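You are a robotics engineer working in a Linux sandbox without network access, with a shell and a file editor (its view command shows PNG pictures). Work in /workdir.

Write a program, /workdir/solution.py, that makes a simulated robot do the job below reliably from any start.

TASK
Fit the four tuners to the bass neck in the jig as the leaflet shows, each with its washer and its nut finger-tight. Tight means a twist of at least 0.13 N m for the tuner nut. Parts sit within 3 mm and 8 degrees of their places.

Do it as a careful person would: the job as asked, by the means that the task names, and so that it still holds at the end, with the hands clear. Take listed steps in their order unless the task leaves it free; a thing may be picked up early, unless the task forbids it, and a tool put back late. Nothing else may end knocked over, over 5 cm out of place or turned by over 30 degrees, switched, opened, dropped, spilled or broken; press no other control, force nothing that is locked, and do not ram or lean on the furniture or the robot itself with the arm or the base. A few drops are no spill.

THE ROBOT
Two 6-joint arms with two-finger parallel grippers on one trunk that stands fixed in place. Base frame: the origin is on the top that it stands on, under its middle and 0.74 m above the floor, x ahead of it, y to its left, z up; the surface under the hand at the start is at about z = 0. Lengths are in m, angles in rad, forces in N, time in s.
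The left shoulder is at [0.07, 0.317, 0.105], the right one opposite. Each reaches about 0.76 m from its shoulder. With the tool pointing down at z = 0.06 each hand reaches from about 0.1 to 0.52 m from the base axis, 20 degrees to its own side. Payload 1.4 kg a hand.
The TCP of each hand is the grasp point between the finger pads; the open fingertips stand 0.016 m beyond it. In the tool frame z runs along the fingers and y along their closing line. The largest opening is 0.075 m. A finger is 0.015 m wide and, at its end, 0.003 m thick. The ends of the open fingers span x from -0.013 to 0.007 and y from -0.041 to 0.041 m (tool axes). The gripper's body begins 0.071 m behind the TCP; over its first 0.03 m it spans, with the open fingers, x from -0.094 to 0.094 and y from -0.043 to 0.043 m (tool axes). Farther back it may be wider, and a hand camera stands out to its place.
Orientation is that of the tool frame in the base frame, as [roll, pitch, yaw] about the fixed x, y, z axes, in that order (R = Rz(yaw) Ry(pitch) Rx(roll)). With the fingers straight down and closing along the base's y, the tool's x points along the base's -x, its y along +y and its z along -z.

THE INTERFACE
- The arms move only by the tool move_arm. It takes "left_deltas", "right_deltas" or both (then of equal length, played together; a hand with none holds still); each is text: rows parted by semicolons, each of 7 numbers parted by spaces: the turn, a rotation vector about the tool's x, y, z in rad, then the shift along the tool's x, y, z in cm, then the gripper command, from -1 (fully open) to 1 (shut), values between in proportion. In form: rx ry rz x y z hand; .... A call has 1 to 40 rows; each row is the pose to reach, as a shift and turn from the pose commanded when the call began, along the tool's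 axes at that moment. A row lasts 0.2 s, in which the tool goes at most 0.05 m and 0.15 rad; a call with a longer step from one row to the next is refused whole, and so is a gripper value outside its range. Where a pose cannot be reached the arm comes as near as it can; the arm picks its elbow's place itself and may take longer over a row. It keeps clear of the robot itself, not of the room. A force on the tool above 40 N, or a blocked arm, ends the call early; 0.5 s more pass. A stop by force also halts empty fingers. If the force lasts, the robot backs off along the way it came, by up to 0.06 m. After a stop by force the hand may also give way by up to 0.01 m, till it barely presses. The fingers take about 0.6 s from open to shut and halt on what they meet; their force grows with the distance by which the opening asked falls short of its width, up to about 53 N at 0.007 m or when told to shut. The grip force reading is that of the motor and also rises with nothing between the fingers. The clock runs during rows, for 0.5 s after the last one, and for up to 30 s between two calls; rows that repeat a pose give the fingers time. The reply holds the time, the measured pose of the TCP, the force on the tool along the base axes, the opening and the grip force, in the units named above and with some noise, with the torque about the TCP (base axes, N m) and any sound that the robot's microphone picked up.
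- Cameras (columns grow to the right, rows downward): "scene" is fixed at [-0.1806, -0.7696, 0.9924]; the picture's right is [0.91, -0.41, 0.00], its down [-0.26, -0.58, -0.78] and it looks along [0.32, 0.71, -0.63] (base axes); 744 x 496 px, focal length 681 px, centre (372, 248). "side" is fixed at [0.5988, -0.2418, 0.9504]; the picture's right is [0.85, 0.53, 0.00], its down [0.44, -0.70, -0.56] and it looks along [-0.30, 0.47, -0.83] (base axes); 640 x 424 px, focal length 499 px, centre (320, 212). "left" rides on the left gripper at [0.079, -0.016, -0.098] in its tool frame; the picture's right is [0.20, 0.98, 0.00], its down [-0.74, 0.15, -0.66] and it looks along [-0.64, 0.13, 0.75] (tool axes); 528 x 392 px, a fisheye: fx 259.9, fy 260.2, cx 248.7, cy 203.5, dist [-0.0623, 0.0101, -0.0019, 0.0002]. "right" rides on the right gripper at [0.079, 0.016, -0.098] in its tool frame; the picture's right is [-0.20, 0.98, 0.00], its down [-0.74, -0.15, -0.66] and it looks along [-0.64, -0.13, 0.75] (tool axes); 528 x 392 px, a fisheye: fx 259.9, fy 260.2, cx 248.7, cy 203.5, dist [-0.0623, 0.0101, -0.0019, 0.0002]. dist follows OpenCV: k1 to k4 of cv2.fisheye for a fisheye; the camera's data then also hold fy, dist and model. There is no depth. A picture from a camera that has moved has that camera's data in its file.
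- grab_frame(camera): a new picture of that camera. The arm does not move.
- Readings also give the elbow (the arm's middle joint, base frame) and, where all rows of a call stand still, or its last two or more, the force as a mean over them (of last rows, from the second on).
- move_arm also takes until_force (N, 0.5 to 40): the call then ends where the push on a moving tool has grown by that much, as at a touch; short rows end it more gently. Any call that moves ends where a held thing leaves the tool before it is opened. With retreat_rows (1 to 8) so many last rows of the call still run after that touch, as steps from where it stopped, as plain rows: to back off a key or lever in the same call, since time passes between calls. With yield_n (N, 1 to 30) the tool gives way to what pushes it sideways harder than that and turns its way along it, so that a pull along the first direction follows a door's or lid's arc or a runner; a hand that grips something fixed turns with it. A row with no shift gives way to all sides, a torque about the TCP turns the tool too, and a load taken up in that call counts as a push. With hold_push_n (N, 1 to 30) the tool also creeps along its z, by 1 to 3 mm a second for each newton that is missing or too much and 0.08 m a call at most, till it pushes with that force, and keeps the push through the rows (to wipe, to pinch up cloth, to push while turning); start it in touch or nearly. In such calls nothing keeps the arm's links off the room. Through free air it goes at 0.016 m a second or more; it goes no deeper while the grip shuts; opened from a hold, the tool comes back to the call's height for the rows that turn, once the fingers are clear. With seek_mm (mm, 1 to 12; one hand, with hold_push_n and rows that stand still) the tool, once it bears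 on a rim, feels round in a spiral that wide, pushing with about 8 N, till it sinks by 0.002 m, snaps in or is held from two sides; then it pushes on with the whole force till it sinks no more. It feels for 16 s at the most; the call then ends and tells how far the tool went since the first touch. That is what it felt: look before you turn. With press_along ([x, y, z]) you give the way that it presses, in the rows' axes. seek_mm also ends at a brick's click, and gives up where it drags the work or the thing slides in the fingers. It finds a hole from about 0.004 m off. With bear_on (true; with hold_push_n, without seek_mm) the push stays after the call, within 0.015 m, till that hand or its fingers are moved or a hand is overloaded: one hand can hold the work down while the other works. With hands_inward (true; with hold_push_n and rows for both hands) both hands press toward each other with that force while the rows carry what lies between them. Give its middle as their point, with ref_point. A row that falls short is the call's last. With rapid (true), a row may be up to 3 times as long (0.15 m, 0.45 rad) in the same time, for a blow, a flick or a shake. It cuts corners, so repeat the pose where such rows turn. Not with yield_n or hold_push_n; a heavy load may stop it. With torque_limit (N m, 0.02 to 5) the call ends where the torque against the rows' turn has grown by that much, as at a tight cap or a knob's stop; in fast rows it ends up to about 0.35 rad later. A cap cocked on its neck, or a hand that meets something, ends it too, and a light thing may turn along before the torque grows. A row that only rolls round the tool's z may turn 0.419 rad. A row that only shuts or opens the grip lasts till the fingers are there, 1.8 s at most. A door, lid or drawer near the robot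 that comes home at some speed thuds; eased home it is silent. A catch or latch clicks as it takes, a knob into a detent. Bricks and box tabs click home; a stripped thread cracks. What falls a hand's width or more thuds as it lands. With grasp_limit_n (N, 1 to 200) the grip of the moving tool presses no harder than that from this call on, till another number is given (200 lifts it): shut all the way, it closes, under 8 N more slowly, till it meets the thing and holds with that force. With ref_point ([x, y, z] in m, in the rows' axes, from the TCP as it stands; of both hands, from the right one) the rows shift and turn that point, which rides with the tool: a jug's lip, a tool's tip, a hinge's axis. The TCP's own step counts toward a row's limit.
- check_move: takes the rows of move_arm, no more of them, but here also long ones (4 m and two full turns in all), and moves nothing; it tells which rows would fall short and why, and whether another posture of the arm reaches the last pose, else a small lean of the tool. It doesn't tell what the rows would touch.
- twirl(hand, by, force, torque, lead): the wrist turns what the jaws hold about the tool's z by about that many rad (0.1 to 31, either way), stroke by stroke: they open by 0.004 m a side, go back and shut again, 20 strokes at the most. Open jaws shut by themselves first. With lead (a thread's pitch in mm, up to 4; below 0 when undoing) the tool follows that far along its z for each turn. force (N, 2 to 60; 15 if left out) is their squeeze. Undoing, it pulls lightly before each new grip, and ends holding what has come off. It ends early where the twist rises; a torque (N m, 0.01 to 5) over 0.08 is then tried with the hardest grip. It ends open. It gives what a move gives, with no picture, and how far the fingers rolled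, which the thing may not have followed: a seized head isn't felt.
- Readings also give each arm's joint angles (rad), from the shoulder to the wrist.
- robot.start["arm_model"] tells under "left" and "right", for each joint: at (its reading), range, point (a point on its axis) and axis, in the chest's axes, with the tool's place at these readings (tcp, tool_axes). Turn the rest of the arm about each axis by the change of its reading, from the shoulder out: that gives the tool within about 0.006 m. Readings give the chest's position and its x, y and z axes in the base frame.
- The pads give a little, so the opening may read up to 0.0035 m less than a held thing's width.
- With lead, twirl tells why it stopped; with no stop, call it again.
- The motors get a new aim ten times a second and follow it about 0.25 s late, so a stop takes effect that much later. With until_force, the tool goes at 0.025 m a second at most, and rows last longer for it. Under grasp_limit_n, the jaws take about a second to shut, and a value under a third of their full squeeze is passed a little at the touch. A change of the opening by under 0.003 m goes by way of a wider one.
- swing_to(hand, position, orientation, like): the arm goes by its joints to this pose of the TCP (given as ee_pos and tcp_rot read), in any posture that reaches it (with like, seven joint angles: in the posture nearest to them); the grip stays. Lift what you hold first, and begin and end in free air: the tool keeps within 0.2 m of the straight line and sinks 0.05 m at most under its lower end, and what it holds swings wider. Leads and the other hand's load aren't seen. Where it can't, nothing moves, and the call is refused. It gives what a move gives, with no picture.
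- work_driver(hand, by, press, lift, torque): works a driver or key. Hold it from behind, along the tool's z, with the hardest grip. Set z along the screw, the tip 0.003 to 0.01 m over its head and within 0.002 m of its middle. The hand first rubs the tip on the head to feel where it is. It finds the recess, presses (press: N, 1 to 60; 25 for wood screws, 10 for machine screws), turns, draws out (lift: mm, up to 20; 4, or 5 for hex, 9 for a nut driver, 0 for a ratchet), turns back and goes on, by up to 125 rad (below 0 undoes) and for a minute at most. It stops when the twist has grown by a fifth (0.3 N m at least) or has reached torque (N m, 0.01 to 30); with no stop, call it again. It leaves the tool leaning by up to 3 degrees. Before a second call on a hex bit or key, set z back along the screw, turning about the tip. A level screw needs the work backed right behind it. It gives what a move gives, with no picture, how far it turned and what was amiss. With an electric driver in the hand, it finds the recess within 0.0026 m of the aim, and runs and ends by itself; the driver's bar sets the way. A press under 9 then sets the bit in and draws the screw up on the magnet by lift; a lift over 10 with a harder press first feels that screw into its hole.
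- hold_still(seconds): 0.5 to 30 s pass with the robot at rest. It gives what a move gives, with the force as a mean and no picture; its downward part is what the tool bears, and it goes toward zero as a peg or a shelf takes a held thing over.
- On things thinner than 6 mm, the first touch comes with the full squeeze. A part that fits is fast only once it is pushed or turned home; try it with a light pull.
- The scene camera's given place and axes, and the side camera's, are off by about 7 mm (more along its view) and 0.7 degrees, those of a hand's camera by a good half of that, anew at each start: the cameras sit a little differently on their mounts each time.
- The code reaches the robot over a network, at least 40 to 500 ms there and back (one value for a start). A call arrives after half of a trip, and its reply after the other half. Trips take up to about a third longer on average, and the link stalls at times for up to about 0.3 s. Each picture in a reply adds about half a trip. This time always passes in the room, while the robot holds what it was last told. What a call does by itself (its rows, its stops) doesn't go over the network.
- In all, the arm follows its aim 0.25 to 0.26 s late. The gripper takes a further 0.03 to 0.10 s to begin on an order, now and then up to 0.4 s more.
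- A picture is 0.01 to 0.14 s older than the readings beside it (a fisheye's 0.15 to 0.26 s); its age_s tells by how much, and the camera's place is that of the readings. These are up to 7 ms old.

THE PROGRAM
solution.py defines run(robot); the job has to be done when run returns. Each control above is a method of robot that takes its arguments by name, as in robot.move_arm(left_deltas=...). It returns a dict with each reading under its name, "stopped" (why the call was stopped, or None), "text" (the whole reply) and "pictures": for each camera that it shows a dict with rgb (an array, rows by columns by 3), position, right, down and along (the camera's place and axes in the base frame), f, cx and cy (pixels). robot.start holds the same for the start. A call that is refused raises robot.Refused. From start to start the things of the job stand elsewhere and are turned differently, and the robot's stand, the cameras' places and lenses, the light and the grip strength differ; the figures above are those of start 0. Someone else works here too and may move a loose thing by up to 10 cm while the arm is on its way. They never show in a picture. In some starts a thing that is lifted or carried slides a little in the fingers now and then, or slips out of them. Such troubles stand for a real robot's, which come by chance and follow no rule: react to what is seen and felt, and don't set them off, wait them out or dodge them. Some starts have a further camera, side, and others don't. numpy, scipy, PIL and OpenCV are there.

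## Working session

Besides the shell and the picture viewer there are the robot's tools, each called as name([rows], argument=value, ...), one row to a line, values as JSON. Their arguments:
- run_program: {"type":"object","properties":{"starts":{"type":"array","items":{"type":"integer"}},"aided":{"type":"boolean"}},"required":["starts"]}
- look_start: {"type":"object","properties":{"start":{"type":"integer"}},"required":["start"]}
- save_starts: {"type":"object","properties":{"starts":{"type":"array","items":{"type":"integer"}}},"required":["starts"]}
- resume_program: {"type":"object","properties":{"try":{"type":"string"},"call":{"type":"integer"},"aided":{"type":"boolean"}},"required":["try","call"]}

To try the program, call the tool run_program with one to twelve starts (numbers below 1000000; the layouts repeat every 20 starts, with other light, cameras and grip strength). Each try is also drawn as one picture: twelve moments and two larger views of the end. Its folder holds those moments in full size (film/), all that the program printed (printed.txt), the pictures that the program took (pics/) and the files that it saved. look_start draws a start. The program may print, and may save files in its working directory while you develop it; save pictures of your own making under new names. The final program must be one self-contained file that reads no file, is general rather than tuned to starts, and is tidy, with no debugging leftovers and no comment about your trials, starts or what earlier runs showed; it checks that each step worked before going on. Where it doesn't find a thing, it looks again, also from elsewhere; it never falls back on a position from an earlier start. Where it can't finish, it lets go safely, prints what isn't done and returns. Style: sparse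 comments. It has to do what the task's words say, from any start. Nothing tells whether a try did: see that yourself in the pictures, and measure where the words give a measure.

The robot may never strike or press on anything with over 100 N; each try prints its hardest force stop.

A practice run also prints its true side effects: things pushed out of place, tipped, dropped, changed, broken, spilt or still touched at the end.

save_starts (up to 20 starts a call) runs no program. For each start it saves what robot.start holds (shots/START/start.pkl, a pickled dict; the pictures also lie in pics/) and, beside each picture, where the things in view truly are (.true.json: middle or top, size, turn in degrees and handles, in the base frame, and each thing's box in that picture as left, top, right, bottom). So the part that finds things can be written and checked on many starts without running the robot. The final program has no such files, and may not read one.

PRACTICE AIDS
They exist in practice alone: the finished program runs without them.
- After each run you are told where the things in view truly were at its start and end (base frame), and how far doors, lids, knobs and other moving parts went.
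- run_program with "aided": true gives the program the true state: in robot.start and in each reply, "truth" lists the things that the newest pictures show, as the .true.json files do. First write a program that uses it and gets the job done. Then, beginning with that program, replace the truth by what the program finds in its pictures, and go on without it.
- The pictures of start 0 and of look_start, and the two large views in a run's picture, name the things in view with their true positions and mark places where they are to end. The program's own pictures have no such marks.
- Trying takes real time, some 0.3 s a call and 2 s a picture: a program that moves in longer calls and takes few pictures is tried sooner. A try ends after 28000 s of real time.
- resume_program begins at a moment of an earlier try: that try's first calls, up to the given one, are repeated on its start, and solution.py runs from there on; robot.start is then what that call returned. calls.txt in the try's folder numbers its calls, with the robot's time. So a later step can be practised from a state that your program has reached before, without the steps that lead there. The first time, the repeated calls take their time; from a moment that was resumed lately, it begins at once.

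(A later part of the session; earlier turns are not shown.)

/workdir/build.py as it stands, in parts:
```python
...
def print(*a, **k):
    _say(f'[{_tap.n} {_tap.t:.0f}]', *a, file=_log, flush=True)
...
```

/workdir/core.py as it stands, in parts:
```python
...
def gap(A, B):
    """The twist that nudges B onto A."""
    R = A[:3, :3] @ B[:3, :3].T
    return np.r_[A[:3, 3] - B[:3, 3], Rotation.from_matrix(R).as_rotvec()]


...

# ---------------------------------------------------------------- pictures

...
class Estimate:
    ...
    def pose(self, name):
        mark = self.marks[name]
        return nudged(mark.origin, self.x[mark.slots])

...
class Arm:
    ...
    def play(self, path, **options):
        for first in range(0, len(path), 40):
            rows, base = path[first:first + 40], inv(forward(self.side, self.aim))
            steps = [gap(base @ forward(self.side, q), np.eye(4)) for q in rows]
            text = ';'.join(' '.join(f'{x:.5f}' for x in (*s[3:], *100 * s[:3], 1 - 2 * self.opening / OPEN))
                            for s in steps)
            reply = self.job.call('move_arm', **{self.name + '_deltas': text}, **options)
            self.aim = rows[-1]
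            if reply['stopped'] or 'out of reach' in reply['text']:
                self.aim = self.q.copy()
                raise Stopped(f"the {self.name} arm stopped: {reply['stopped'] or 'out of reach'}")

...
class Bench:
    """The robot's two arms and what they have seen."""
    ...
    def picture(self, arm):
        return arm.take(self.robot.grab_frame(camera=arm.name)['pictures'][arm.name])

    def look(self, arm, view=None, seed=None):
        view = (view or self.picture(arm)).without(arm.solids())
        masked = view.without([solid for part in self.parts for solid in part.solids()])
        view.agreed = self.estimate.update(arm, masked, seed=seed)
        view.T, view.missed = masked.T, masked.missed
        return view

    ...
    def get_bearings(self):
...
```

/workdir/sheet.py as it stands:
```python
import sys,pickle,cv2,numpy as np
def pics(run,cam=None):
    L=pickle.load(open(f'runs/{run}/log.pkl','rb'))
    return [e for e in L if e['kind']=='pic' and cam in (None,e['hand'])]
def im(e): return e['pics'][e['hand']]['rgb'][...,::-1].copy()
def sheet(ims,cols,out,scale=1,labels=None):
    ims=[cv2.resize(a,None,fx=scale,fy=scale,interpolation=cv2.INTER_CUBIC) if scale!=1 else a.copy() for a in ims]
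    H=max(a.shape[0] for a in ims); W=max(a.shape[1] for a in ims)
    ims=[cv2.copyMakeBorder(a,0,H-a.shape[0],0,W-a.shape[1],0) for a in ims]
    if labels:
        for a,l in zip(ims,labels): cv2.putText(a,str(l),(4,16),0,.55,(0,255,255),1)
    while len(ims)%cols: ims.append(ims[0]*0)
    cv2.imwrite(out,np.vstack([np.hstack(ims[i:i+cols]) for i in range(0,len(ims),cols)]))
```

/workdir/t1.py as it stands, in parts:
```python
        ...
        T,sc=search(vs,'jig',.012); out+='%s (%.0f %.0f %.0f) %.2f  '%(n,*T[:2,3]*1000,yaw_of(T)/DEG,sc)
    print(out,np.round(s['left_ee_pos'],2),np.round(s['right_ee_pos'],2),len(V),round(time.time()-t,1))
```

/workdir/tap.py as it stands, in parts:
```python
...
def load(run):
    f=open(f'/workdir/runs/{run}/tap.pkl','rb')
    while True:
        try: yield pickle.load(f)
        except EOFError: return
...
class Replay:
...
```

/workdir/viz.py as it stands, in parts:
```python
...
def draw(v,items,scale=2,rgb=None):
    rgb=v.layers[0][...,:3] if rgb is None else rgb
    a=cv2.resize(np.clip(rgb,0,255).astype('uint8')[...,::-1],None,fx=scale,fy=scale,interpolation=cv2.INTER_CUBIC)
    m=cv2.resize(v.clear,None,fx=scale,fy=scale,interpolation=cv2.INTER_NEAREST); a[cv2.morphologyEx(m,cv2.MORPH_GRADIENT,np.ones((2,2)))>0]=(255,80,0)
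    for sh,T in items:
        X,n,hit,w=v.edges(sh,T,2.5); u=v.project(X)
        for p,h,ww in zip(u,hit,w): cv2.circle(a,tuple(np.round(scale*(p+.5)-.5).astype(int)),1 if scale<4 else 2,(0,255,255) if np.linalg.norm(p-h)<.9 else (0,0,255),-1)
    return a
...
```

run_program(starts=[0,1,2,3,4,5,6,8,9,10,14,19])

```text
start 0: the program ran to its end; ended at 36 s after 25 calls; force stops 0; side effects: none; picture: runs/008_start0/film.png
truly, at the start (base frame, m): bass neck middle [0.471, 0.268, 0.016], turned -91.0 degrees; bass tuner middle [0.435, 0.572, 0.027], turned -88.0 degrees; tuner washer middle [0.337, 0.273, 0.016], turned 92.0 degrees; bass tuner middle [0.161, 0.475, 0.027], turned -73.0 degrees; tuner washer middle [0.339, 0.233, 0.016], turned 92.0 degrees; bass tuner middle [0.346, 0.419, 0.027], turned -96.0 degrees; tuner washer middle [0.34, 0.193, 0.016], turned 92.0 degrees; bass tuner middle [0.37, 0.346, 0.027], turned -95.0 degrees; tuner washer middle [0.341, 0.154, 0.016], turned 92.0 degrees; tuner nut middle [0.336, 0.541, 0.004], turned 142.0 degrees; tuner nut middle [0.338, 0.053, 0.004], turned 32.0 degrees; tuner nut middle [0.244, 0.331, 0.014], turned 160.0 degrees; tuner nut middle [0.284, 0.179, 0.009], turned -145.0 degrees; thumb nut middle [0.297, -0.304, 0.067], turned -90.0 degrees; scrap tray middle [0.392, -0.195, 0.016], turned -90.0 degrees; tube cage middle [0.297, -0.43, 0.123], turned -90.0 degrees
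truly, at the end (base frame, m): bass neck middle [0.471, 0.268, 0.016], turned -91.0 degrees; bass tuner middle [0.435, 0.572, 0.027], turned -88.0 degrees; tuner washer middle [0.337, 0.273, 0.016], turned 92.0 degrees; bass tuner middle [0.161, 0.475, 0.027], turned -73.0 degrees; tuner washer middle [0.339, 0.233, 0.016], turned 92.0 degrees; bass tuner middle [0.346, 0.419, 0.027], turned -96.0 degrees; tuner washer middle [0.34, 0.193, 0.016], turned 92.0 degrees; bass tuner middle [0.37, 0.346, 0.027], turned -95.0 degrees; tuner washer middle [0.341, 0.154, 0.016], turned 92.0 degrees; tuner nut middle [0.336, 0.541, 0.004], turned 142.0 degrees; tuner nut middle [0.338, 0.053, 0.004], turned 32.0 degrees; tuner nut middle [0.244, 0.331, 0.014], turned 160.0 degrees; tuner nut middle [0.284, 0.179, 0.009], turned -145.0 degrees; thumb nut middle [0.297, -0.304, 0.067], turned -90.0 degrees; tube cage middle [0.297, -0.43, 0.123], turned -90.0 degrees; new tube middle [0.297, -0.43, 0.102], turned -90.0 degrees

start 1: the program ran to its end; ended at 42 s after 26 calls; force stops 0; side effects: none; picture: runs/008_start1/film.png
truly, at the start (base frame, m): bass neck middle [0.483, 0.046, 0.016], turned -90.0 degrees; bass tuner middle [0.38, 0.342, 0.027], turned 8.0 degrees; tuner washer middle [0.335, 0.106, 0.016], turned 86.0 degrees; bass tuner middle [0.357, 0.253, 0.027], turned -95.0 degrees; tuner washer middle [0.333, 0.067, 0.016], turned 86.0 degrees; bass tuner middle [0.385, 0.169, 0.027], turned -89.0 degrees; tuner washer middle [0.33, 0.027, 0.016], turned 86.0 degrees; bass tuner middle [0.265, 0.308, 0.027], turned 105.0 degrees; tuner washer middle [0.328, -0.013, 0.016], turned 86.0 degrees; tuner nut middle [0.363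, -0.133, 0.004], turned 28.0 degrees; tuner nut middle [0.282, 0.094, 0.01], turned -1.0 degrees; tuner nut middle [0.276, 0.144, 0.014], turned 148.0 degrees; tuner nut middle [0.179, 0.039, 0.004], turned -105.0 degrees; scrap tray middle [0.392, -0.395, 0.016], turned -90.0 degrees; blown tube middle [0.247, -0.405, 0.052], turned -90.0 degrees; tube rest middle [0.247, -0.405, 0.01], turned -90.0 degrees
truly, at the end (base frame, m): bass neck middle [0.483, 0.046, 0.016], turned -90.0 degrees; bass tuner middle [0.38, 0.342, 0.027], turned 8.0 degrees; tuner washer middle [0.335, 0.106, 0.016], turned 86.0 degrees; bass tuner middle [0.357, 0.253, 0.027], turned -95.0 degrees; tuner washer middle [0.333, 0.067, 0.016], turned 86.0 degrees; bass tuner middle [0.385, 0.169, 0.027], turned -89.0 degrees; tuner washer middle [0.33, 0.027, 0.016], turned 86.0 degrees; bass tuner middle [0.265, 0.308, 0.027], turned 105.0 degrees; tuner washer middle [0.328, -0.013, 0.016], turned 86.0 degrees; tuner nut middle [0.363, -0.133, 0.004], turned 28.0 degrees; tuner nut middle [0.282, 0.094, 0.01], turned -1.0 degrees; tuner nut middle [0.276, 0.144, 0.014], turned 148.0 degrees; tuner nut middle [0.179, 0.039, 0.004], turned -105.0 degrees; blown tube middle [0.247, -0.405, 0.052], turned -90.0 degrees; scrap tray middle [0.392, -0.395, 0.016], turned -90.0 degrees; tube rest middle [0.247, -0.405, 0.01], turned -90.0 degrees

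start 2: the program ran to its end; ended at 47 s after 26 calls; force stops 0; side effects: none; picture: runs/008_start2/film.png
truly, at the start (base frame, m): bass neck middle [0.469, 0.037, 0.016], turned -91.0 degrees; bass tuner middle [0.157, 0.224, 0.027], turned 80.0 degrees; tuner washer middle [0.338, 0.089, 0.016], turned 94.0 degrees; bass tuner middle [0.365, 0.287, 0.027], turned -113.0 degrees; tuner washer middle [0.341, 0.049, 0.016], turned 94.0 degrees; bass tuner middle [0.411, 0.384, 0.027], turned 50.0 degrees; tuner washer middle [0.343, 0.009, 0.016], turned 94.0 degrees; bass tuner middle [0.34, 0.192, 0.027], turned 140.0 degrees; tuner washer middle [0.346, -0.031, 0.016], turned 94.0 degrees; tuner nut middle [0.371, -0.088, 0.004], turned -52.0 degrees; tuner nut middle [0.378, -0.146, 0.004], turned 105.0 degrees; tuner nut middle [0.29, 0.007, 0.004], turned -113.0 degrees; tuner nut middle [0.247, -0.051, 0.014], turned -167.0 degrees; scrap tray middle [0.392, -0.395, 0.016], turned -90.0 degrees; blown tube middle [0.247, -0.405, 0.052], turned -90.0 degrees; tube rest middle [0.247, -0.405, 0.01], turned -90.0 degrees
truly, at the end (base frame, m): bass neck middle [0.469, 0.037, 0.016], turned -91.0 degrees; bass tuner middle [0.157, 0.224, 0.027], turned 80.0 degrees; tuner washer middle [0.338, 0.089, 0.016], turned 94.0 degrees; bass tuner middle [0.365, 0.287, 0.027], turned -113.0 degrees; tuner washer middle [0.341, 0.049, 0.016], turned 94.0 degrees; bass tuner middle [0.411, 0.384, 0.027], turned 50.0 degrees; tuner washer middle [0.343, 0.009, 0.016], turned 94.0 degrees; bass tuner middle [0.34, 0.192, 0.027], turned 140.0 degrees; tuner washer middle [0.346, -0.031, 0.016], turned 94.0 degrees; tuner nut middle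 [0.371, -0.088, 0.004], turned -52.0 degrees; tuner nut middle [0.378, -0.146, 0.004], turned 105.0 degrees; tuner nut middle [0.29, 0.007, 0.004], turned -113.0 degrees; tuner nut middle [0.247, -0.051, 0.014], turned -167.0 degrees; blown tube middle [0.247, -0.405, 0.052], turned -90.0 degrees; scrap tray middle [0.392, -0.395, 0.016], turned -90.0 degrees; tube rest middle [0.247, -0.405, 0.01], turned -90.0 degrees

start 3: the program ran to its end; ended at 36 s after 26 calls; force stops 0; side effects: none; picture: runs/008_start3/film.png
truly, at the start (base frame, m): bass neck middle [0.471, 0.014, 0.016], turned -89.0 degrees; bass tuner middle [0.197, 0.366, 0.027], turned 38.0 degrees; tuner washer middle [0.338, 0.075, 0.016], turned 90.0 degrees; bass tuner middle [0.366, 0.262, 0.027], turned -71.0 degrees; tuner washer middle [0.338, 0.035, 0.016], turned 90.0 degrees; bass tuner middle [0.344, 0.376, 0.027], turned 154.0 degrees; tuner washer middle [0.338, -0.005, 0.016], turned 90.0 degrees; bass tuner middle [0.365, 0.137, 0.027], turned -90.0 degrees; tuner washer middle [0.338, -0.045, 0.016], turned 90.0 degrees; tuner nut middle [0.287, 0.115, 0.01], turned 82.0 degrees; tuner nut middle [0.372, -0.099, 0.004], turned -121.0 degrees; tuner nut middle [0.285, 0.004, 0.009], turned 35.0 degrees; tuner nut middle [0.358, 0.187, 0.004], turned -63.0 degrees; scrap tray middle [0.392, -0.395, 0.016], turned -90.0 degrees; blown tube middle [0.247, -0.405, 0.052], turned -90.0 degrees; tube rest middle [0.247, -0.405, 0.01], turned -90.0 degrees
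truly, at the end (base frame, m): bass neck middle [0.471, 0.014, 0.016], turned -89.0 degrees; bass tuner middle [0.197, 0.366, 0.027], turned 38.0 degrees; tuner washer middle [0.338, 0.075, 0.016], turned 90.0 degrees; bass tuner middle [0.366, 0.262, 0.027], turned -71.0 degrees; tuner washer middle [0.338, 0.035, 0.016], turned 90.0 degrees; bass tuner middle [0.344, 0.376, 0.027], turned 154.0 degrees; tuner washer middle [0.338, -0.005, 0.016], turned 90.0 degrees; bass tuner middle [0.365, 0.137, 0.027], turned -90.0 degrees; tuner washer middle [0.338, -0.045, 0.016], turned 90.0 degrees; tuner nut middle [0.287, 0.115, 0.01], turned 82.0 degrees; tuner nut middle [0.372, -0.099, 0.004], turned -121.0 degrees; tuner nut middle [0.285, 0.004, 0.009], turned 35.0 degrees; tuner nut middle [0.358, 0.187, 0.004], turned -63.0 degrees; blown tube middle [0.247, -0.405, 0.052], turned -90.0 degrees; scrap tray middle [0.392, -0.395, 0.016], turned -90.0 degrees; tube rest middle [0.247, -0.405, 0.01], turned -90.0 degrees

start 4: the program ran to its end; ended at 39 s after 26 calls; force stops 0; side effects: none; picture: runs/008_start4/film.png
truly, at the start (base frame, m): bass neck middle [0.374, 0.028, 0.016], turned -90.0 degrees; bass tuner middle [0.293, 0.413, 0.027], turned 12.0 degrees; tuner washer middle [0.224, 0.115, 0.016], turned 96.0 degrees; bass tuner middle [0.265, 0.318, 0.027], turned -56.0 degrees; tuner washer middle [0.228, 0.076, 0.016], turned 96.0 degrees; bass tuner middle [0.249, 0.249, 0.027], turned -91.0 degrees; tuner washer middle [0.233, 0.036, 0.016], turned 96.0 degrees; bass tuner middle [0.252, 0.19, 0.027], turned -102.0 degrees; tuner washer middle [0.237, -0.004, 0.016], turned 96.0 degrees; tuner nut middle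 [0.293, -0.02, 0.008], turned 6.0 degrees; tuner nut middle [0.148, 0.202, 0.014], turned 137.0 degrees; tuner nut middle [0.171, 0.083, 0.014], turned -68.0 degrees; tuner nut middle [0.159, -0.028, 0.014], turned -171.0 degrees; scrap tray middle [0.292, -0.345, 0.016], turned -90.0 degrees; thumb nut middle [0.197, -0.454, 0.067], turned -90.0 degrees; bass neck leaflet middle [0.541, 0.069, 0.133], turned -90.0 degrees
truly, at the end (base frame, m): bass neck middle [0.374, 0.028, 0.016], turned -90.0 degrees; bass tuner middle [0.293, 0.413, 0.027], turned 12.0 degrees; tuner washer middle [0.224, 0.115, 0.016], turned 96.0 degrees; bass tuner middle [0.265, 0.318, 0.027], turned -56.0 degrees; tuner washer middle [0.228, 0.076, 0.016], turned 96.0 degrees; bass tuner middle [0.249, 0.249, 0.027], turned -91.0 degrees; tuner washer middle [0.233, 0.036, 0.016], turned 96.0 degrees; bass tuner middle [0.252, 0.19, 0.027], turned -102.0 degrees; tuner washer middle [0.237, -0.004, 0.016], turned 96.0 degrees; tuner nut middle [0.293, -0.02, 0.008], turned 6.0 degrees; tuner nut middle [0.148, 0.202, 0.014], turned 137.0 degrees; tuner nut middle [0.171, 0.083, 0.014], turned -68.0 degrees; tuner nut middle [0.159, -0.028, 0.014], turned -171.0 degrees; scrap tray middle [0.292, -0.345, 0.016], turned -90.0 degrees; blown tube middle [0.147, -0.355, 0.052], turned -90.0 degrees; thumb nut middle [0.197, -0.454, 0.067], turned -90.0 degrees

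start 5: the program ran to its end; ended at 43 s after 26 calls; force stops 0; side effects: none; picture: runs/008_start5/film.png
truly, at the start (base frame, m): bass neck middle [0.478, 0.0, 0.016], turned -90.0 degrees; bass tuner middle [0.398, 0.365, 0.027], turned -123.0 degrees; tuner washer middle [0.334, 0.079, 0.016], turned 94.0 degrees; bass tuner middle [0.361, 0.244, 0.027], turned 90.0 degrees; tuner washer middle [0.337, 0.039, 0.016], turned 94.0 degrees; bass tuner middle [0.282, 0.32, 0.027], turned -136.0 degrees; tuner washer middle [0.34, -0.001, 0.016], turned 94.0 degrees; bass tuner middle [0.368, 0.142, 0.027], turned -89.0 degrees; tuner washer middle [0.343, -0.04, 0.016], turned 94.0 degrees; tuner nut middle [0.366, -0.113, 0.004], turned -74.0 degrees; tuner nut middle [0.295, 0.044, 0.004], turned 52.0 degrees; tuner nut middle [0.391, 0.048, 0.012], turned 161.0 degrees; tuner nut middle [0.309, 0.197, 0.004], turned 85.0 degrees; scrap tray middle [0.392, -0.395, 0.016], turned -90.0 degrees; blown tube middle [0.247, -0.405, 0.052], turned -90.0 degrees; tube rest middle [0.247, -0.405, 0.01], turned -90.0 degrees
truly, at the end (base frame, m): bass neck middle [0.478, 0.0, 0.016], turned -90.0 degrees; bass tuner middle [0.398, 0.365, 0.027], turned -123.0 degrees; tuner washer middle [0.334, 0.079, 0.016], turned 94.0 degrees; bass tuner middle [0.361, 0.244, 0.027], turned 90.0 degrees; tuner washer middle [0.337, 0.039, 0.016], turned 94.0 degrees; bass tuner middle [0.282, 0.32, 0.027], turned -136.0 degrees; tuner washer middle [0.34, -0.001, 0.016], turned 94.0 degrees; bass tuner middle [0.368, 0.142, 0.027], turned -89.0 degrees; tuner washer middle [0.343, -0.04, 0.016], turned 94.0 degrees; tuner nut middle [0.366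, -0.113, 0.004], turned -74.0 degrees; tuner nut middle [0.295, 0.044, 0.004], turned 52.0 degrees; tuner nut middle [0.391, 0.048, 0.012], turned 161.0 degrees; tuner nut middle [0.309, 0.197, 0.004], turned 85.0 degrees; blown tube middle [0.247, -0.405, 0.052], turned -90.0 degrees; scrap tray middle [0.392, -0.395, 0.016], turned -90.0 degrees; tube rest middle [0.247, -0.405, 0.01], turned -90.0 degrees

start 6: the program ran to its end; ended at 37 s after 26 calls; force stops 0; side effects: none; picture: runs/008_start6/film.png
truly, at the start (base frame, m): bass neck middle [0.466, -0.013, 0.016], turned -91.0 degrees; bass tuner middle [0.4, 0.358, 0.027], turned 87.0 degrees; tuner washer middle [0.342, 0.008, 0.016], turned 90.0 degrees; bass tuner middle [0.349, 0.296, 0.027], turned 83.0 degrees; tuner washer middle [0.342, -0.032, 0.016], turned 90.0 degrees; bass tuner middle [0.354, 0.215, 0.027], turned -112.0 degrees; tuner washer middle [0.342, -0.072, 0.016], turned 90.0 degrees; bass tuner middle [0.349, 0.128, 0.027], turned -96.0 degrees; tuner washer middle [0.342, -0.112, 0.016], turned 90.0 degrees; tuner nut middle [0.285, -0.081, 0.009], turned 94.0 degrees; tuner nut middle [0.246, -0.084, 0.014], turned -7.0 degrees; tuner nut middle [0.254, 0.128, 0.014], turned 138.0 degrees; tuner nut middle [0.194, -0.064, 0.004], turned 41.0 degrees; scrap tray middle [0.392, -0.395, 0.016], turned -90.0 degrees; blown tube middle [0.247, -0.405, 0.052], turned -90.0 degrees; tube rest middle [0.247, -0.405, 0.01], turned -90.0 degrees
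truly, at the end (base frame, m): bass neck middle [0.466, -0.013, 0.016], turned -91.0 degrees; bass tuner middle [0.4, 0.358, 0.027], turned 87.0 degrees; tuner washer middle [0.342, 0.008, 0.016], turned 90.0 degrees; bass tuner middle [0.349, 0.296, 0.027], turned 83.0 degrees; tuner washer middle [0.342, -0.032, 0.016], turned 90.0 degrees; bass tuner middle [0.354, 0.215, 0.027], turned -112.0 degrees; tuner washer middle [0.342, -0.072, 0.016], turned 90.0 degrees; bass tuner middle [0.349, 0.128, 0.027], turned -96.0 degrees; tuner washer middle [0.342, -0.112, 0.016], turned 90.0 degrees; tuner nut middle [0.285, -0.081, 0.009], turned 94.0 degrees; tuner nut middle [0.246, -0.084, 0.014], turned -7.0 degrees; tuner nut middle [0.254, 0.128, 0.014], turned 138.0 degrees; tuner nut middle [0.194, -0.064, 0.004], turned 41.0 degrees; blown tube middle [0.247, -0.405, 0.052], turned -90.0 degrees; scrap tray middle [0.392, -0.395, 0.016], turned -90.0 degrees; tube rest middle [0.247, -0.405, 0.01], turned -90.0 degrees

start 8: the program ran to its end; ended at 47 s after 26 calls; force stops 0; side effects: none; picture: runs/008_start8/film.png
truly, at the start (base frame, m): bass neck middle [0.458, -0.018, 0.016], turned -90.0 degrees; bass tuner middle [0.353, 0.315, 0.027], turned -85.0 degrees; tuner washer middle [0.338, 0.125, 0.016], turned 90.0 degrees; bass tuner middle [0.499, 0.428, 0.027], turned -120.0 degrees; tuner washer middle [0.338, 0.085, 0.016], turned 90.0 degrees; bass tuner middle [0.18, 0.359, 0.027], turned 3.0 degrees; tuner washer middle [0.338, 0.045, 0.016], turned 90.0 degrees; bass tuner middle [0.363, 0.185, 0.027], turned -95.0 degrees; tuner washer middle [0.338, 0.005, 0.016], turned 90.0 degrees; tuner nut middle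 [0.384, 0.237, 0.004], turned -6.0 degrees; tuner nut middle [0.294, 0.163, 0.004], turned 96.0 degrees; tuner nut middle [0.291, 0.061, 0.004], turned -159.0 degrees; tuner nut middle [0.25, 0.098, 0.014], turned -117.0 degrees; scrap tray middle [0.392, -0.345, 0.016], turned -90.0 degrees; blown tube middle [0.247, -0.355, 0.052], turned -90.0 degrees; thumb nut middle [0.297, -0.454, 0.067], turned -90.0 degrees
truly, at the end (base frame, m): bass neck middle [0.458, -0.018, 0.016], turned -90.0 degrees; bass tuner middle [0.353, 0.315, 0.027], turned -85.0 degrees; tuner washer middle [0.338, 0.125, 0.016], turned 90.0 degrees; bass tuner middle [0.499, 0.428, 0.027], turned -120.0 degrees; tuner washer middle [0.338, 0.085, 0.016], turned 90.0 degrees; bass tuner middle [0.18, 0.359, 0.027], turned 3.0 degrees; tuner washer middle [0.338, 0.045, 0.016], turned 90.0 degrees; bass tuner middle [0.363, 0.185, 0.027], turned -95.0 degrees; tuner washer middle [0.338, 0.005, 0.016], turned 90.0 degrees; tuner nut middle [0.384, 0.237, 0.004], turned -6.0 degrees; tuner nut middle [0.294, 0.163, 0.004], turned 96.0 degrees; tuner nut middle [0.291, 0.061, 0.004], turned -159.0 degrees; tuner nut middle [0.25, 0.098, 0.014], turned -117.0 degrees; blown tube middle [0.247, -0.355, 0.052], turned -90.0 degrees; thumb nut middle [0.297, -0.454, 0.067], turned -90.0 degrees; tube rest middle [0.247, -0.355, 0.01], turned -90.0 degrees

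start 9: the program ran to its end; ended at 43 s after 26 calls; force stops 0; side effects: none; picture: runs/008_start9/film.png
truly, at the start (base frame, m): bass neck middle [0.466, 0.034, 0.016], turned -91.0 degrees; bass tuner middle [0.314, 0.317, 0.027], turned -90.0 degrees; tuner washer middle [0.342, 0.055, 0.016], turned 90.0 degrees; bass tuner middle [0.442, 0.374, 0.027], turned -104.0 degrees; tuner washer middle [0.342, 0.015, 0.016], turned 90.0 degrees; bass tuner middle [0.367, 0.238, 0.027], turned -144.0 degrees; tuner washer middle [0.341, -0.025, 0.016], turned 90.0 degrees; bass tuner middle [0.364, 0.127, 0.027], turned -100.0 degrees; tuner washer middle [0.341, -0.065, 0.016], turned 90.0 degrees; tuner nut middle [0.373, -0.124, 0.004], turned 93.0 degrees; tuner nut middle [0.271, 0.205, 0.014], turned -86.0 degrees; tuner nut middle [0.241, 0.081, 0.014], turned -96.0 degrees; tuner nut middle [0.283, -0.046, 0.009], turned -1.0 degrees; scrap tray middle [0.392, -0.395, 0.016], turned -90.0 degrees; blown tube middle [0.247, -0.405, 0.052], turned -90.0 degrees; tube rest middle [0.247, -0.405, 0.01], turned -90.0 degrees
truly, at the end (base frame, m): bass neck middle [0.466, 0.034, 0.016], turned -91.0 degrees; bass tuner middle [0.314, 0.317, 0.027], turned -90.0 degrees; tuner washer middle [0.342, 0.055, 0.016], turned 90.0 degrees; bass tuner middle [0.442, 0.374, 0.027], turned -104.0 degrees; tuner washer middle [0.342, 0.015, 0.016], turned 90.0 degrees; bass tuner middle [0.367, 0.238, 0.027], turned -144.0 degrees; tuner washer middle [0.341, -0.025, 0.016], turned 90.0 degrees; bass tuner middle [0.364, 0.127, 0.027], turned -100.0 degrees; tuner washer middle [0.341, -0.065, 0.016], turned 90.0 degrees; tuner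 nut middle [0.373, -0.124, 0.004], turned 93.0 degrees; tuner nut middle [0.271, 0.205, 0.014], turned -86.0 degrees; tuner nut middle [0.241, 0.081, 0.014], turned -96.0 degrees; tuner nut middle [0.283, -0.046, 0.009], turned -1.0 degrees; blown tube middle [0.247, -0.405, 0.052], turned -90.0 degrees; scrap tray middle [0.392, -0.395, 0.016], turned -90.0 degrees; tube rest middle [0.247, -0.405, 0.01], turned -90.0 degrees

start 10: the program ran to its end; ended at 41 s after 26 calls; force stops 0; side effects: none; picture: runs/008_start10/film.png
truly, at the start (base frame, m): bass neck middle [0.421, 0.026, 0.016], turned -92.0 degrees; bass tuner middle [0.345, 0.431, 0.027], turned 99.0 degrees; tuner washer middle [0.288, 0.125, 0.016], turned 90.0 degrees; bass tuner middle [0.308, 0.329, 0.027], turned -89.0 degrees; tuner washer middle [0.288, 0.085, 0.016], turned 90.0 degrees; bass tuner middle [0.169, 0.358, 0.027], turned -79.0 degrees; tuner washer middle [0.288, 0.045, 0.016], turned 90.0 degrees; bass tuner middle [0.315, 0.187, 0.027], turned -90.0 degrees; tuner washer middle [0.288, 0.005, 0.016], turned 90.0 degrees; tuner nut middle [0.288, -0.06, 0.004], turned 91.0 degrees; tuner nut middle [0.242, 0.177, 0.004], turned -164.0 degrees; tuner nut middle [0.202, 0.248, 0.014], turned 19.0 degrees; tuner nut middle [0.205, -0.018, 0.014], turned 12.0 degrees; scrap tray middle [0.342, -0.345, 0.016], turned -90.0 degrees; blown tube middle [0.197, -0.355, 0.052], turned -90.0 degrees; thumb nut middle [0.247, -0.454, 0.067], turned -90.0 degrees
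truly, at the end (base frame, m): bass neck middle [0.421, 0.026, 0.016], turned -92.0 degrees; bass tuner middle [0.345, 0.431, 0.027], turned 99.0 degrees; tuner washer middle [0.288, 0.125, 0.016], turned 90.0 degrees; bass tuner middle [0.308, 0.329, 0.027], turned -89.0 degrees; tuner washer middle [0.288, 0.085, 0.016], turned 90.0 degrees; bass tuner middle [0.169, 0.358, 0.027], turned -79.0 degrees; tuner washer middle [0.288, 0.045, 0.016], turned 90.0 degrees; bass tuner middle [0.315, 0.187, 0.027], turned -90.0 degrees; tuner washer middle [0.288, 0.005, 0.016], turned 90.0 degrees; tuner nut middle [0.288, -0.06, 0.004], turned 91.0 degrees; tuner nut middle [0.242, 0.177, 0.004], turned -164.0 degrees; tuner nut middle [0.202, 0.248, 0.014], turned 19.0 degrees; tuner nut middle [0.205, -0.018, 0.014], turned 12.0 degrees; scrap tray middle [0.342, -0.345, 0.016], turned -90.0 degrees; blown tube middle [0.197, -0.355, 0.052], turned -90.0 degrees; thumb nut middle [0.247, -0.454, 0.067], turned -90.0 degrees

start 14: the program ran to its end; ended at 39 s after 26 calls; force stops 0; side effects: none; picture: runs/008_start14/film.png
truly, at the start (base frame, m): bass neck middle [0.481, 0.012, 0.016], turned -90.0 degrees; bass tuner middle [0.38, 0.288, 0.027], turned -71.0 degrees; tuner washer middle [0.355, 0.069, 0.016], turned 89.0 degrees; bass tuner middle [0.263, 0.382, 0.027], turned -21.0 degrees; tuner washer middle [0.354, 0.029, 0.016], turned 89.0 degrees; bass tuner middle [0.373, -0.122, 0.027], turned 175.0 degrees; tuner washer middle [0.353, -0.011, 0.016], turned 89.0 degrees; bass tuner middle [0.346, 0.133, 0.027], turned -83.0 degrees; tuner washer middle [0.352, -0.051, 0.016], turned 89.0 degrees; tuner nut middle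 [0.39, 0.192, 0.004], turned 55.0 degrees; tuner nut middle [0.259, 0.013, 0.014], turned -122.0 degrees; tuner nut middle [0.196, 0.073, 0.004], turned 58.0 degrees; tuner nut middle [0.294, -0.054, 0.004], turned 142.0 degrees; scrap tray middle [0.392, -0.395, 0.016], turned -90.0 degrees; blown tube middle [0.247, -0.405, 0.052], turned -90.0 degrees; tube rest middle [0.247, -0.405, 0.01], turned -90.0 degrees
truly, at the end (base frame, m): bass neck middle [0.481, 0.012, 0.016], turned -90.0 degrees; bass tuner middle [0.38, 0.288, 0.027], turned -71.0 degrees; tuner washer middle [0.355, 0.069, 0.016], turned 89.0 degrees; bass tuner middle [0.263, 0.382, 0.027], turned -21.0 degrees; tuner washer middle [0.354, 0.029, 0.016], turned 89.0 degrees; bass tuner middle [0.373, -0.122, 0.027], turned 175.0 degrees; tuner washer middle [0.353, -0.011, 0.016], turned 89.0 degrees; bass tuner middle [0.346, 0.133, 0.027], turned -83.0 degrees; tuner washer middle [0.352, -0.051, 0.016], turned 89.0 degrees; tuner nut middle [0.39, 0.192, 0.004], turned 55.0 degrees; tuner nut middle [0.259, 0.013, 0.014], turned -122.0 degrees; tuner nut middle [0.196, 0.073, 0.004], turned 58.0 degrees; tuner nut middle [0.294, -0.054, 0.004], turned 142.0 degrees; blown tube middle [0.247, -0.405, 0.052], turned -90.0 degrees; scrap tray middle [0.392, -0.395, 0.016], turned -90.0 degrees; tube rest middle [0.247, -0.405, 0.01], turned -90.0 degrees

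start 19: the program ran to its end; ended at 44 s after 26 calls; force stops 0; side effects: none; picture: runs/008_start19/film.png
truly, at the start (base frame, m): bass neck middle [0.47, -0.019, 0.016], turned -90.0 degrees; bass tuner middle [0.457, 0.298, 0.027], turned -82.0 degrees; tuner washer middle [0.338, 0.08, 0.016], turned 89.0 degrees; bass tuner middle [0.443, 0.384, 0.027], turned -65.0 degrees; tuner washer middle [0.337, 0.04, 0.016], turned 89.0 degrees; bass tuner middle [0.355, 0.242, 0.027], turned -73.0 degrees; tuner washer middle [0.337, 0.0, 0.016], turned 89.0 degrees; bass tuner middle [0.169, 0.332, 0.027], turned -125.0 degrees; tuner washer middle [0.336, -0.04, 0.016], turned 89.0 degrees; tuner nut middle [0.189, -0.007, 0.004], turned 77.0 degrees; tuner nut middle [0.317, 0.166, 0.004], turned -148.0 degrees; tuner nut middle [0.271, -0.068, 0.014], turned -66.0 degrees; tuner nut middle [0.401, 0.015, 0.008], turned -171.0 degrees; scrap tray middle [0.392, -0.395, 0.016], turned -90.0 degrees; blown tube middle [0.247, -0.405, 0.052], turned -90.0 degrees; tube rest middle [0.247, -0.405, 0.01], turned -90.0 degrees
truly, at the end (base frame, m): bass neck middle [0.47, -0.019, 0.016], turned -90.0 degrees; bass tuner middle [0.457, 0.298, 0.027], turned -82.0 degrees; tuner washer middle [0.338, 0.08, 0.016], turned 89.0 degrees; bass tuner middle [0.443, 0.384, 0.027], turned -65.0 degrees; tuner washer middle [0.337, 0.04, 0.016], turned 89.0 degrees; bass tuner middle [0.355, 0.242, 0.027], turned -73.0 degrees; tuner washer middle [0.337, 0.0, 0.016], turned 89.0 degrees; bass tuner middle [0.169, 0.332, 0.027], turned -125.0 degrees; tuner washer middle [0.336, -0.04, 0.016], turned 89.0 degrees; tuner nut middle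 [0.189, -0.007, 0.004], turned 77.0 degrees; tuner nut middle [0.317, 0.166, 0.004], turned -148.0 degrees; tuner nut middle [0.271, -0.068, 0.014], turned -66.0 degrees; tuner nut middle [0.401, 0.015, 0.008], turned -171.0 degrees; blown tube middle [0.247, -0.405, 0.052], turned -90.0 degrees; scrap tray middle [0.392, -0.395, 0.016], turned -90.0 degrees; tube rest middle [0.247, -0.405, 0.01], turned -90.0 degrees
```

```bash
cd /workdir && for s in 0 1 2 3 4 5 6 8 9 10 14 19; do echo "== $s: $(cut -d']' -f2- runs/008_start$s/log.txt | tr -d "{}'" | sed 's/set()/-/g; s/right/R/; s/left/L/; s/board/b/; s/neck/n/; s/jig/j/; s/, //g' | tr '\n' '|' | cut -c1-330)"; done
```

```text
== 0:  R j [0.3 0. ] 0.82| R j -| R j -| R j -| n [0.5 0.1] 0.46 0.97| b [0.4 0.2] 0.81 0.99| R njb -| L j [0.3 0. ] 0.82| L njb -| L jb -| L njb -| L jb -| L nb -| END|
== 1:  R j [ 0.2 -0.1] 0.81| R - j| R - j| R - j| n [ 0.5 -0.1] 0.25 0.34| b [ 0.5 -0.1] 0.46 0.24| R - j| L j [ 0.3 -0.2] 0.8| L - jnb| L - j| L - nb| L - j| L - n| END|
== 2:  R j [ 0.2 -0.2] 0.8| R j -| R j -| R j -| n [ 0.5 -0.2] 0.42 0.83| b [0.4 0. ] 0.79 0.86| R bj -| L j [ 0.2 -0.2] 0.77| L nbj -| L bj -| L nbj -| L nbj -| L nb -| END|
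== 3:  R j [ 0.3 -0.2] 0.82| R j -| R j -| R j -| n [ 0.5 -0.2] 0.49 0.96| b [0.4 0. ] 0.77 0.94| R bj -| L j [ 0.3 -0.2] 0.79| L bjn -| L bj -| L bjn -| L bjn -| L bn -| END|
== 4:  R j [ 0.1 -0.1] 0.45| R j -| R j -| R j -| n [ 0.4 -0.2] 0.49 0.78| b [0.2 0.1] 0.79 0.95| R jnb -| L j [ 0.1 -0.1] 0.69| L jnb -| L jnb -| L nb -| L jnb -| L nb -| END|
== 5:  R j [ 0.3 -0.2] 0.84| R j -| R j -| R j -| n [ 0.5 -0.2] 0.45 0.93| b [0.4 0. ] 0.76 0.86| R bjn -| L j [ 0.3 -0.2] 0.78| L bjn -| L bj -| L bjn -| L bj -| L bn -| END|
== 6:  R j [ 0.3 -0.2] 0.75| R j -| R j -| R j -| n [ 0.5 -0.2] 0.46 0.97| b [ 0.4 -0. ] 0.78 1.0| R bnj -| L j [ 0.3 -0.2] 0.73| L bnj -| L bj -| L bnj -| L nj -| L bn -| END|
== 8:  R j [ 0.3 -0.1] 0.78| R j -| R j -| R j -| n [ 0.5 -0.2] 0.42 0.77| b [0.3 0.1] 0.82 0.82| R bnj -| L j [ 0.3 -0.1] 0.79| L bnj -| L bnj -| L bnj -| L bnj -| L bn -| END|
== 9:  R j [ 0.3 -0.2] 0.79| R j -| R j -| R j -| n [ 0.5 -0.2] 0.46 0.97| b [ 0.4 -0. ] 0.82 0.92| R jb -| L j [ 0.3 -0.2] 0.79| L jbn -| L jb -| L jbn -| L jbn -| L bn -| END|
== 10:  R j [ 0.2 -0.1] 0.68| R j -| R j -| R j -| n [ 0.4 -0.2] 0.52 0.8| b [0.3 0. ] 0.78 0.79| R jbn -| L j [ 0.2 -0.2] 0.79| L jbn -| L jbn -| L jbn -| L jbn -| L bn -| END|
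== 14:  R j [ 0.3 -0.2] 0.79| R j -| R j -| R j -| n [ 0.5 -0.2] 0.48 0.89| b [0.4 0. ] 0.79 0.92| R nbj -| L j [ 0.3 -0.2] 0.73| L nbj -| L bj -| L nbj -| L bj n| L nb -| END|
== 19:  R j [ 0.3 -0.2] 0.81| R j -| R j -| R j -| n [ 0.5 -0.2] 0.48 0.9| b [0.3 0. ] 0.75 0.88| R jb -| L j [ 0.2 -0.2] 0.73| L jnb -| L jnb -| L jnb -| L jnb -| L nb -| END|
```

```bash
cd /workdir && cat > rp.py <<'E'
"""dev only: replay a run offline with the current code; keeps every look"""
import core,tap,sys
from viz import *
np.set_printoptions(precision=1,suppress=True,linewidth=170,legacy='1.25')
def replay(run,fn=None,quiet=True):
    R=tap.Replay(run); b=core.Bench(R); b.looks=[]; look=b.look
    core.print=(lambda *a,**k:None) if quiet else (lambda *a,**k:print(f'[{R.n}]',*a))
    def keep(arm,*a,**k):
        T0=arm.tool; v=look(arm,*a,**k); v.arm=arm; v.tool=arm.tool; v.jump=gap(arm.tool,T0)*np.repeat([1000,57.3],3); v.n=R.n; v.x=b.estimate.x.copy(); v.rgb=np.clip(v.layers[0][...,:3],0,255).astype('u1')
        v.items=[(m.shape,b.estimate.pose(n)) for n,m in b.estimate.marks.items() if m.shape is not None]; v.parts=[copy.copy(p) for p in b.parts]; b.looks.append(v); return v
    b.look=keep
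    try: (fn or (lambda b:b.get_bearings()))(b)
    except tap.End as e: print('end of log',e)
    return b
E
cat > tmp/a.py <<'E'
import sys; sys.path.insert(0,'/workdir')
from rp import *
b=replay('008_start1')
for v in b.looks[:4]: print(v.jump,v.x[:6]*1000,v.x[12:18]*1000)
sheet([draw(v,v.items,1.5 and 2) for v in b.looks[:4]],2,'v/a.png',.75)
E
python tmp/a.py
```

```text
[-0.  12.3  6.1 -2.3  0.5 -0.9] [ 6.3  3.7 -4.7  0.7  0.4 -0.5] [-0.5 -0.2 -0.5 38.4  4.7 17. ]
[-0.   0.  -0.  -0.1 -0.1 -0. ] [ 6.3  3.7 -4.7  0.7  0.4 -0.5] [-0.5 -0.2 -0.5 38.4  4.7 17. ]
[ 0.2  0.1  0.2 -0.  -0.   0. ] [ 6.3  3.7 -4.7  0.7  0.4 -0.5] [-0.5 -0.2 -0.5 38.4  4.7 17. ]
[ 0.3  0.   0.1 -0.1 -0.1 -0. ] [ 6.3  3.7 -4.7  0.7  0.4 -0.5] [-0.5 -0.2 -0.5 38.4  4.7 17. ]
```

View /workdir/v/a.png

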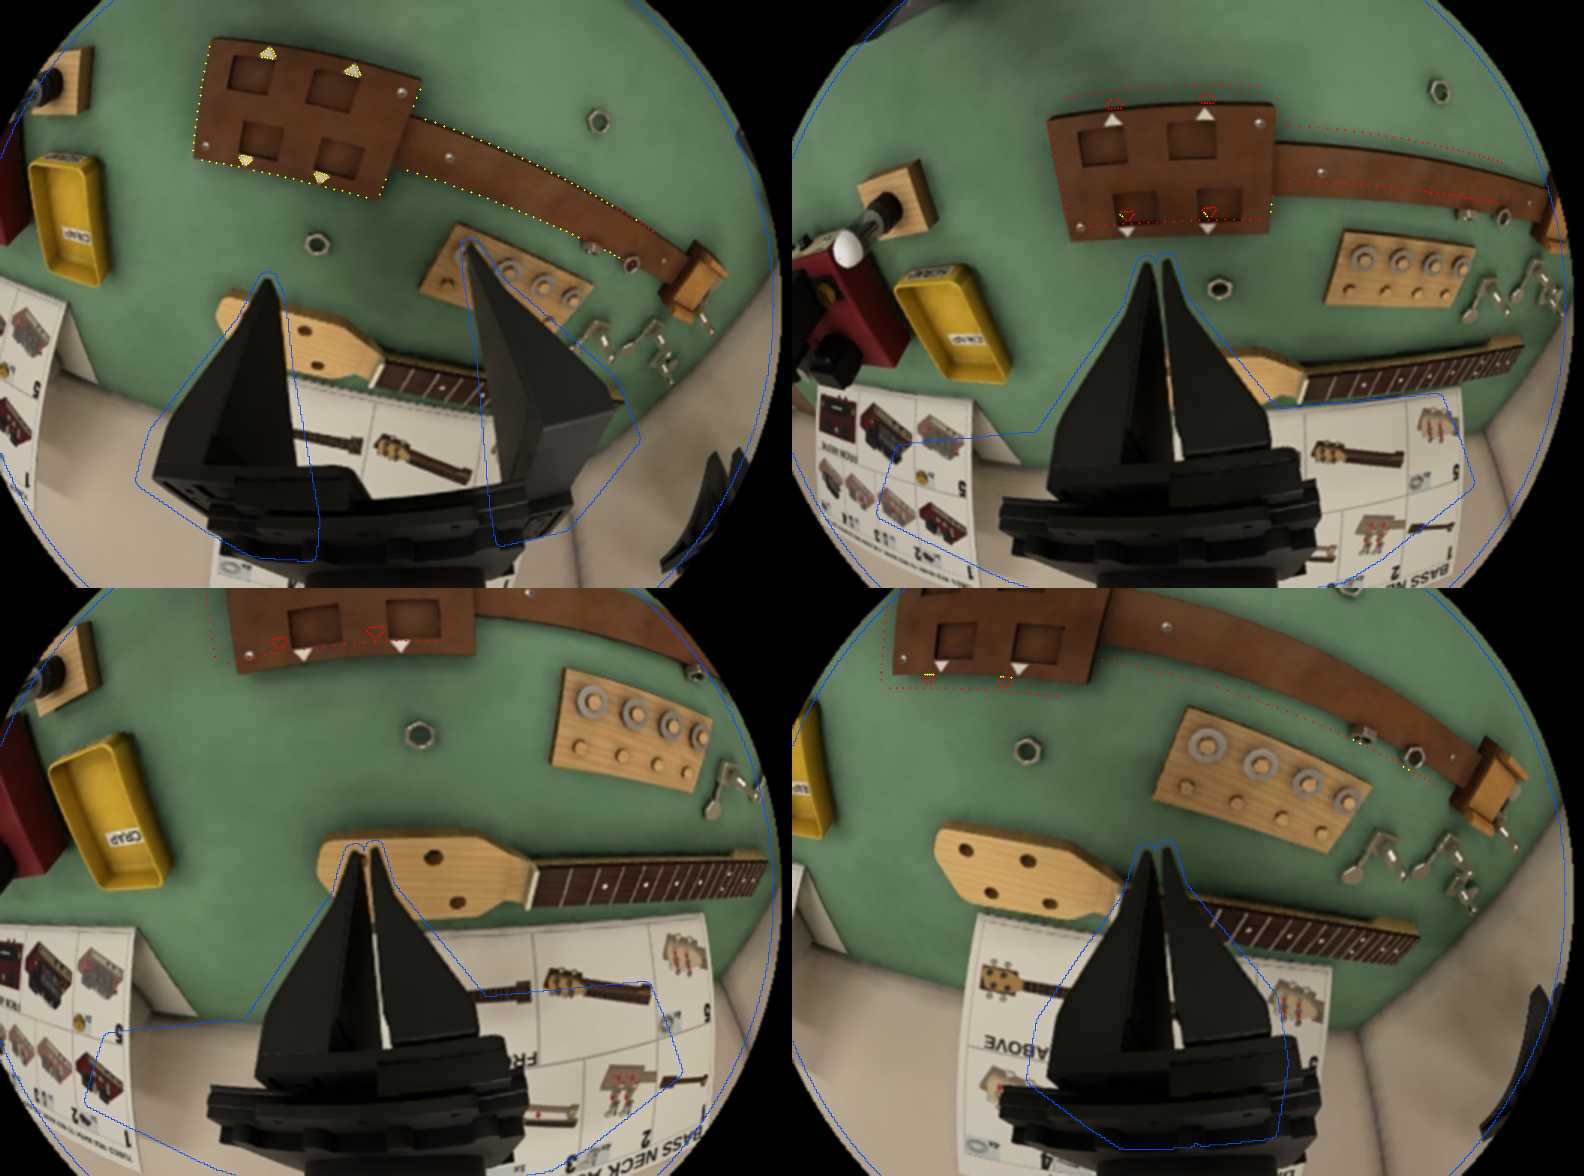

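```bash
cd /workdir && cat > tmp/a.py <<'E'
import sys; sys.path.insert(0,'/workdir')
from rp import *
for st in (1,2,3):
    b=replay(f'008_start{st}')
    print(st,(np.array(b.right.offsets)*1000).tolist().__repr__()[:0],np.array(b.right.offsets).ravel()*1000)
    print([round(e[2]['pictures'][e[1]['camera']]['age_s'],2) for e in tap.load(f'008_start{st}') if e[0]=='grab_frame'])
    for v in b.looks[:7]: print(v.jump,v.x[:6]*1000,v.x[12:18]*1000)
for e in list(tap.load('008_start1'))[1:9]:
    if e[0]=='move_arm': print(len(list(e[1].values())[0].split(';')),e[2]['time_s'],e[2]['right_ee_pos'],e[2]['right_tcp_rot'],e[2]['right_width'])
    else: print(e[2].keys(),e[2]['text'])
E
python tmp/a.py
```

```text
1  [ 0.3 -0.2 -1.5  0.3 -0.5 -1.4  0.3 -0.2 -1.5  0.  -0.4 -1.7 -0.  -0.5 -1.7  0.1 -0.4 -1.7]
[0.16, 0.16, 0.19, 0.17, 0.17, 0.22, 0.22, 0.24, 0.24, 0.24, 0.24]
[-0.  12.3  6.1 -2.3  0.5 -0.9] [ 6.3  3.7 -4.7  0.7  0.4 -0.5] [-0.5 -0.2 -0.5 38.4  4.7 17. ]
[-0.   0.  -0.  -0.1 -0.1 -0. ] [ 6.3  3.7 -4.7  0.7  0.4 -0.5] [-0.5 -0.2 -0.5 38.4  4.7 17. ]
[ 0.2  0.1  0.2 -0.  -0.   0. ] [ 6.3  3.7 -4.7  0.7  0.4 -0.5] [-0.5 -0.2 -0.5 38.4  4.7 17. ]
[ 0.3  0.   0.1 -0.1 -0.1 -0. ] [ 6.3  3.7 -4.7  0.7  0.4 -0.5] [-0.5 -0.2 -0.5 38.4  4.7 17. ]
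[ 0.1 -0.   0.1  0.  -0.1 -0.1] [ 6.3  3.7 -4.7  0.7  0.4 -0.5] [-0.5 -0.2 -0.5 38.4  4.7 17. ]
[ 6.1 19.3  2.2  2.4 -0.4 -6.7] [ 6.3  3.6 -4.8  0.5  0.3 -0.9] [  0.5  -1.1  -0.2  42.9   3.9 -11.8]
[ 0.  -0.  -0.2  0.  -0.1  0. ] [ 6.3  3.6 -4.8  0.5  0.3 -0.9] [  0.5  -1.1  -0.2  42.9   3.9 -11.8]
2  [-0.2  0.6 -0.9 -0.3  0.4 -0.9 -0.1  0.2 -0.8 -0.3  0.5 -1.2 -0.4  0.5 -1.3 -0.4  0.5 -1.2]
[0.25, 0.25, 0.22, 0.23, 0.22, 0.23, 0.22, 0.24, 0.22, 0.22, 0.22]
[-5.1  5.6  4.4 -1.5 -0.7 -0.7] [-0.5  1.1  1.9 -1.4  4.2 -1.7] [-0.1 -1.5 -0.6 14.2 21.5 13.4]
[-8.1  1.1 -0.3  0.2 -0.1  0. ] [-0.5  1.1  1.9 -2.   4.2 -2.6] [ -2.7  -0.8   1.3  16.2  26.1 -50.8]
[-1.1 -3.9  0.8 -0.1 -0.4  0.1] [-0.4  1.1  1.9 -2.1  5.1 -2.8] [ -3.2  -2.   -0.9  14.   21.1 -69.7]
[ 2.6 -0.   1.2 -0.  -0.2  0. ] [-0.5  1.   1.9 -2.7  4.3 -3.2] [ -3.7  -3.    2.   14.3  22.7 -76.5]
[ 0.5  1.4 -0.2 -0.2 -0.2  0.1] [-0.4  1.   1.8 -4.4  6.1 -4.6] [ -3.7  -1.6   0.7  14.3  26.7 -76.4]
[-9.  -8.8  6.1 -0.2 -1.4 -0.8] [-0.4  1.   1.8 -4.6  6.1 -4.8] [ -3.9  -0.5   0.5  14.6  26.1 -76.5]
[ 3.4  0.2 -0.5 -0.1 -0.3 -0.1] [-0.4  1.   1.8 -4.8  6.  -4.9] [ -2.5  -0.8   0.3  14.5  25.6 -77.3]
3  [-0.3 -0.  -1.3 -0.4  0.1 -1.6 -0.3  0.  -1.  -0.7 -0.  -1.1 -0.3 -0.3 -1.3 -0.6  0.1 -1.2]
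[0.23, 0.24, 0.25, 0.24, 0.24, 0.19, 0.18, 0.19, 0.19, 0.16, 0.18]
[-1.3  9.   5.6 -2.4  0.6 -1. ] [ 4.1 -0.8 -5.9  4.6  5.2 -0.7] [-0.6  0.6 -0.2 42.1  4.  17.8]
[-1.3  2.  -1.5 -0.3  0.   0.3] [ 4.1 -0.8 -5.9  5.1  4.4 -0.1] [-0.5 -4.6 -0.5 49.  18.2 18.2]
[ 0.7  0.5 -0.2 -0.1 -0.   0. ] [ 4.1 -0.8 -5.9  5.2  4.3 -0. ] [-0.4 -4.2 -0.1 48.4 18.1 20.3]
[ 0.4  0.8  0.  -0.1  0.1 -0.1] [ 4.1 -0.8 -5.9  5.6  4.6  0.3] [-0.5 -4.2 -0.  49.9 20.9 21.7]
[-0.8  1.1 -0.9 -0.1 -0.1  0.1] [ 4.1 -0.7 -5.9  6.9  6.6  1.2] [-0.4 -1.5  0.1 47.6 19.3 19.8]
[-7.5  7.3  3.1  1.5 -1.1  1.2] [ 4.1 -0.7 -5.9  7.2  6.7  1.5] [-1.6 -1.6 -0.  47.7 19.7 19.8]
[ 2.6 -0.6  0.3 -0.  -0.1 -0. ] [ 4.1 -0.7 -5.9  7.3  6.7  1.6] [-0.4 -1.9 -0.2 47.7 19.4 19.2]
6 1.9 [0.3992, -0.2943, 0.2137] [3.124, 0.258, 3.135] 0.0751
6 3.8 [0.3992, -0.2942, 0.2139] [3.124, 0.258, 3.135] 0.0751
5 5.5 [0.3993, -0.2943, 0.214] [3.124, 0.258, 3.135] 0.0751
10 8.1 [0.2603, -0.1001, 0.1741] [3.12, 0.049, -2.759] 0.0751
dict_keys(['stopped', 'text', 'taken', 'pictures']) taken
7 10.6 [0.2445, -0.1592, 0.1579] [3.108, 0.021, -3.133] 0.0044
dict_keys(['stopped', 'text', 'taken', 'pictures']) taken
7 13.0 [0.3672, -0.158, 0.154] [3.112, 0.037, -3.135] 0.0044
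```

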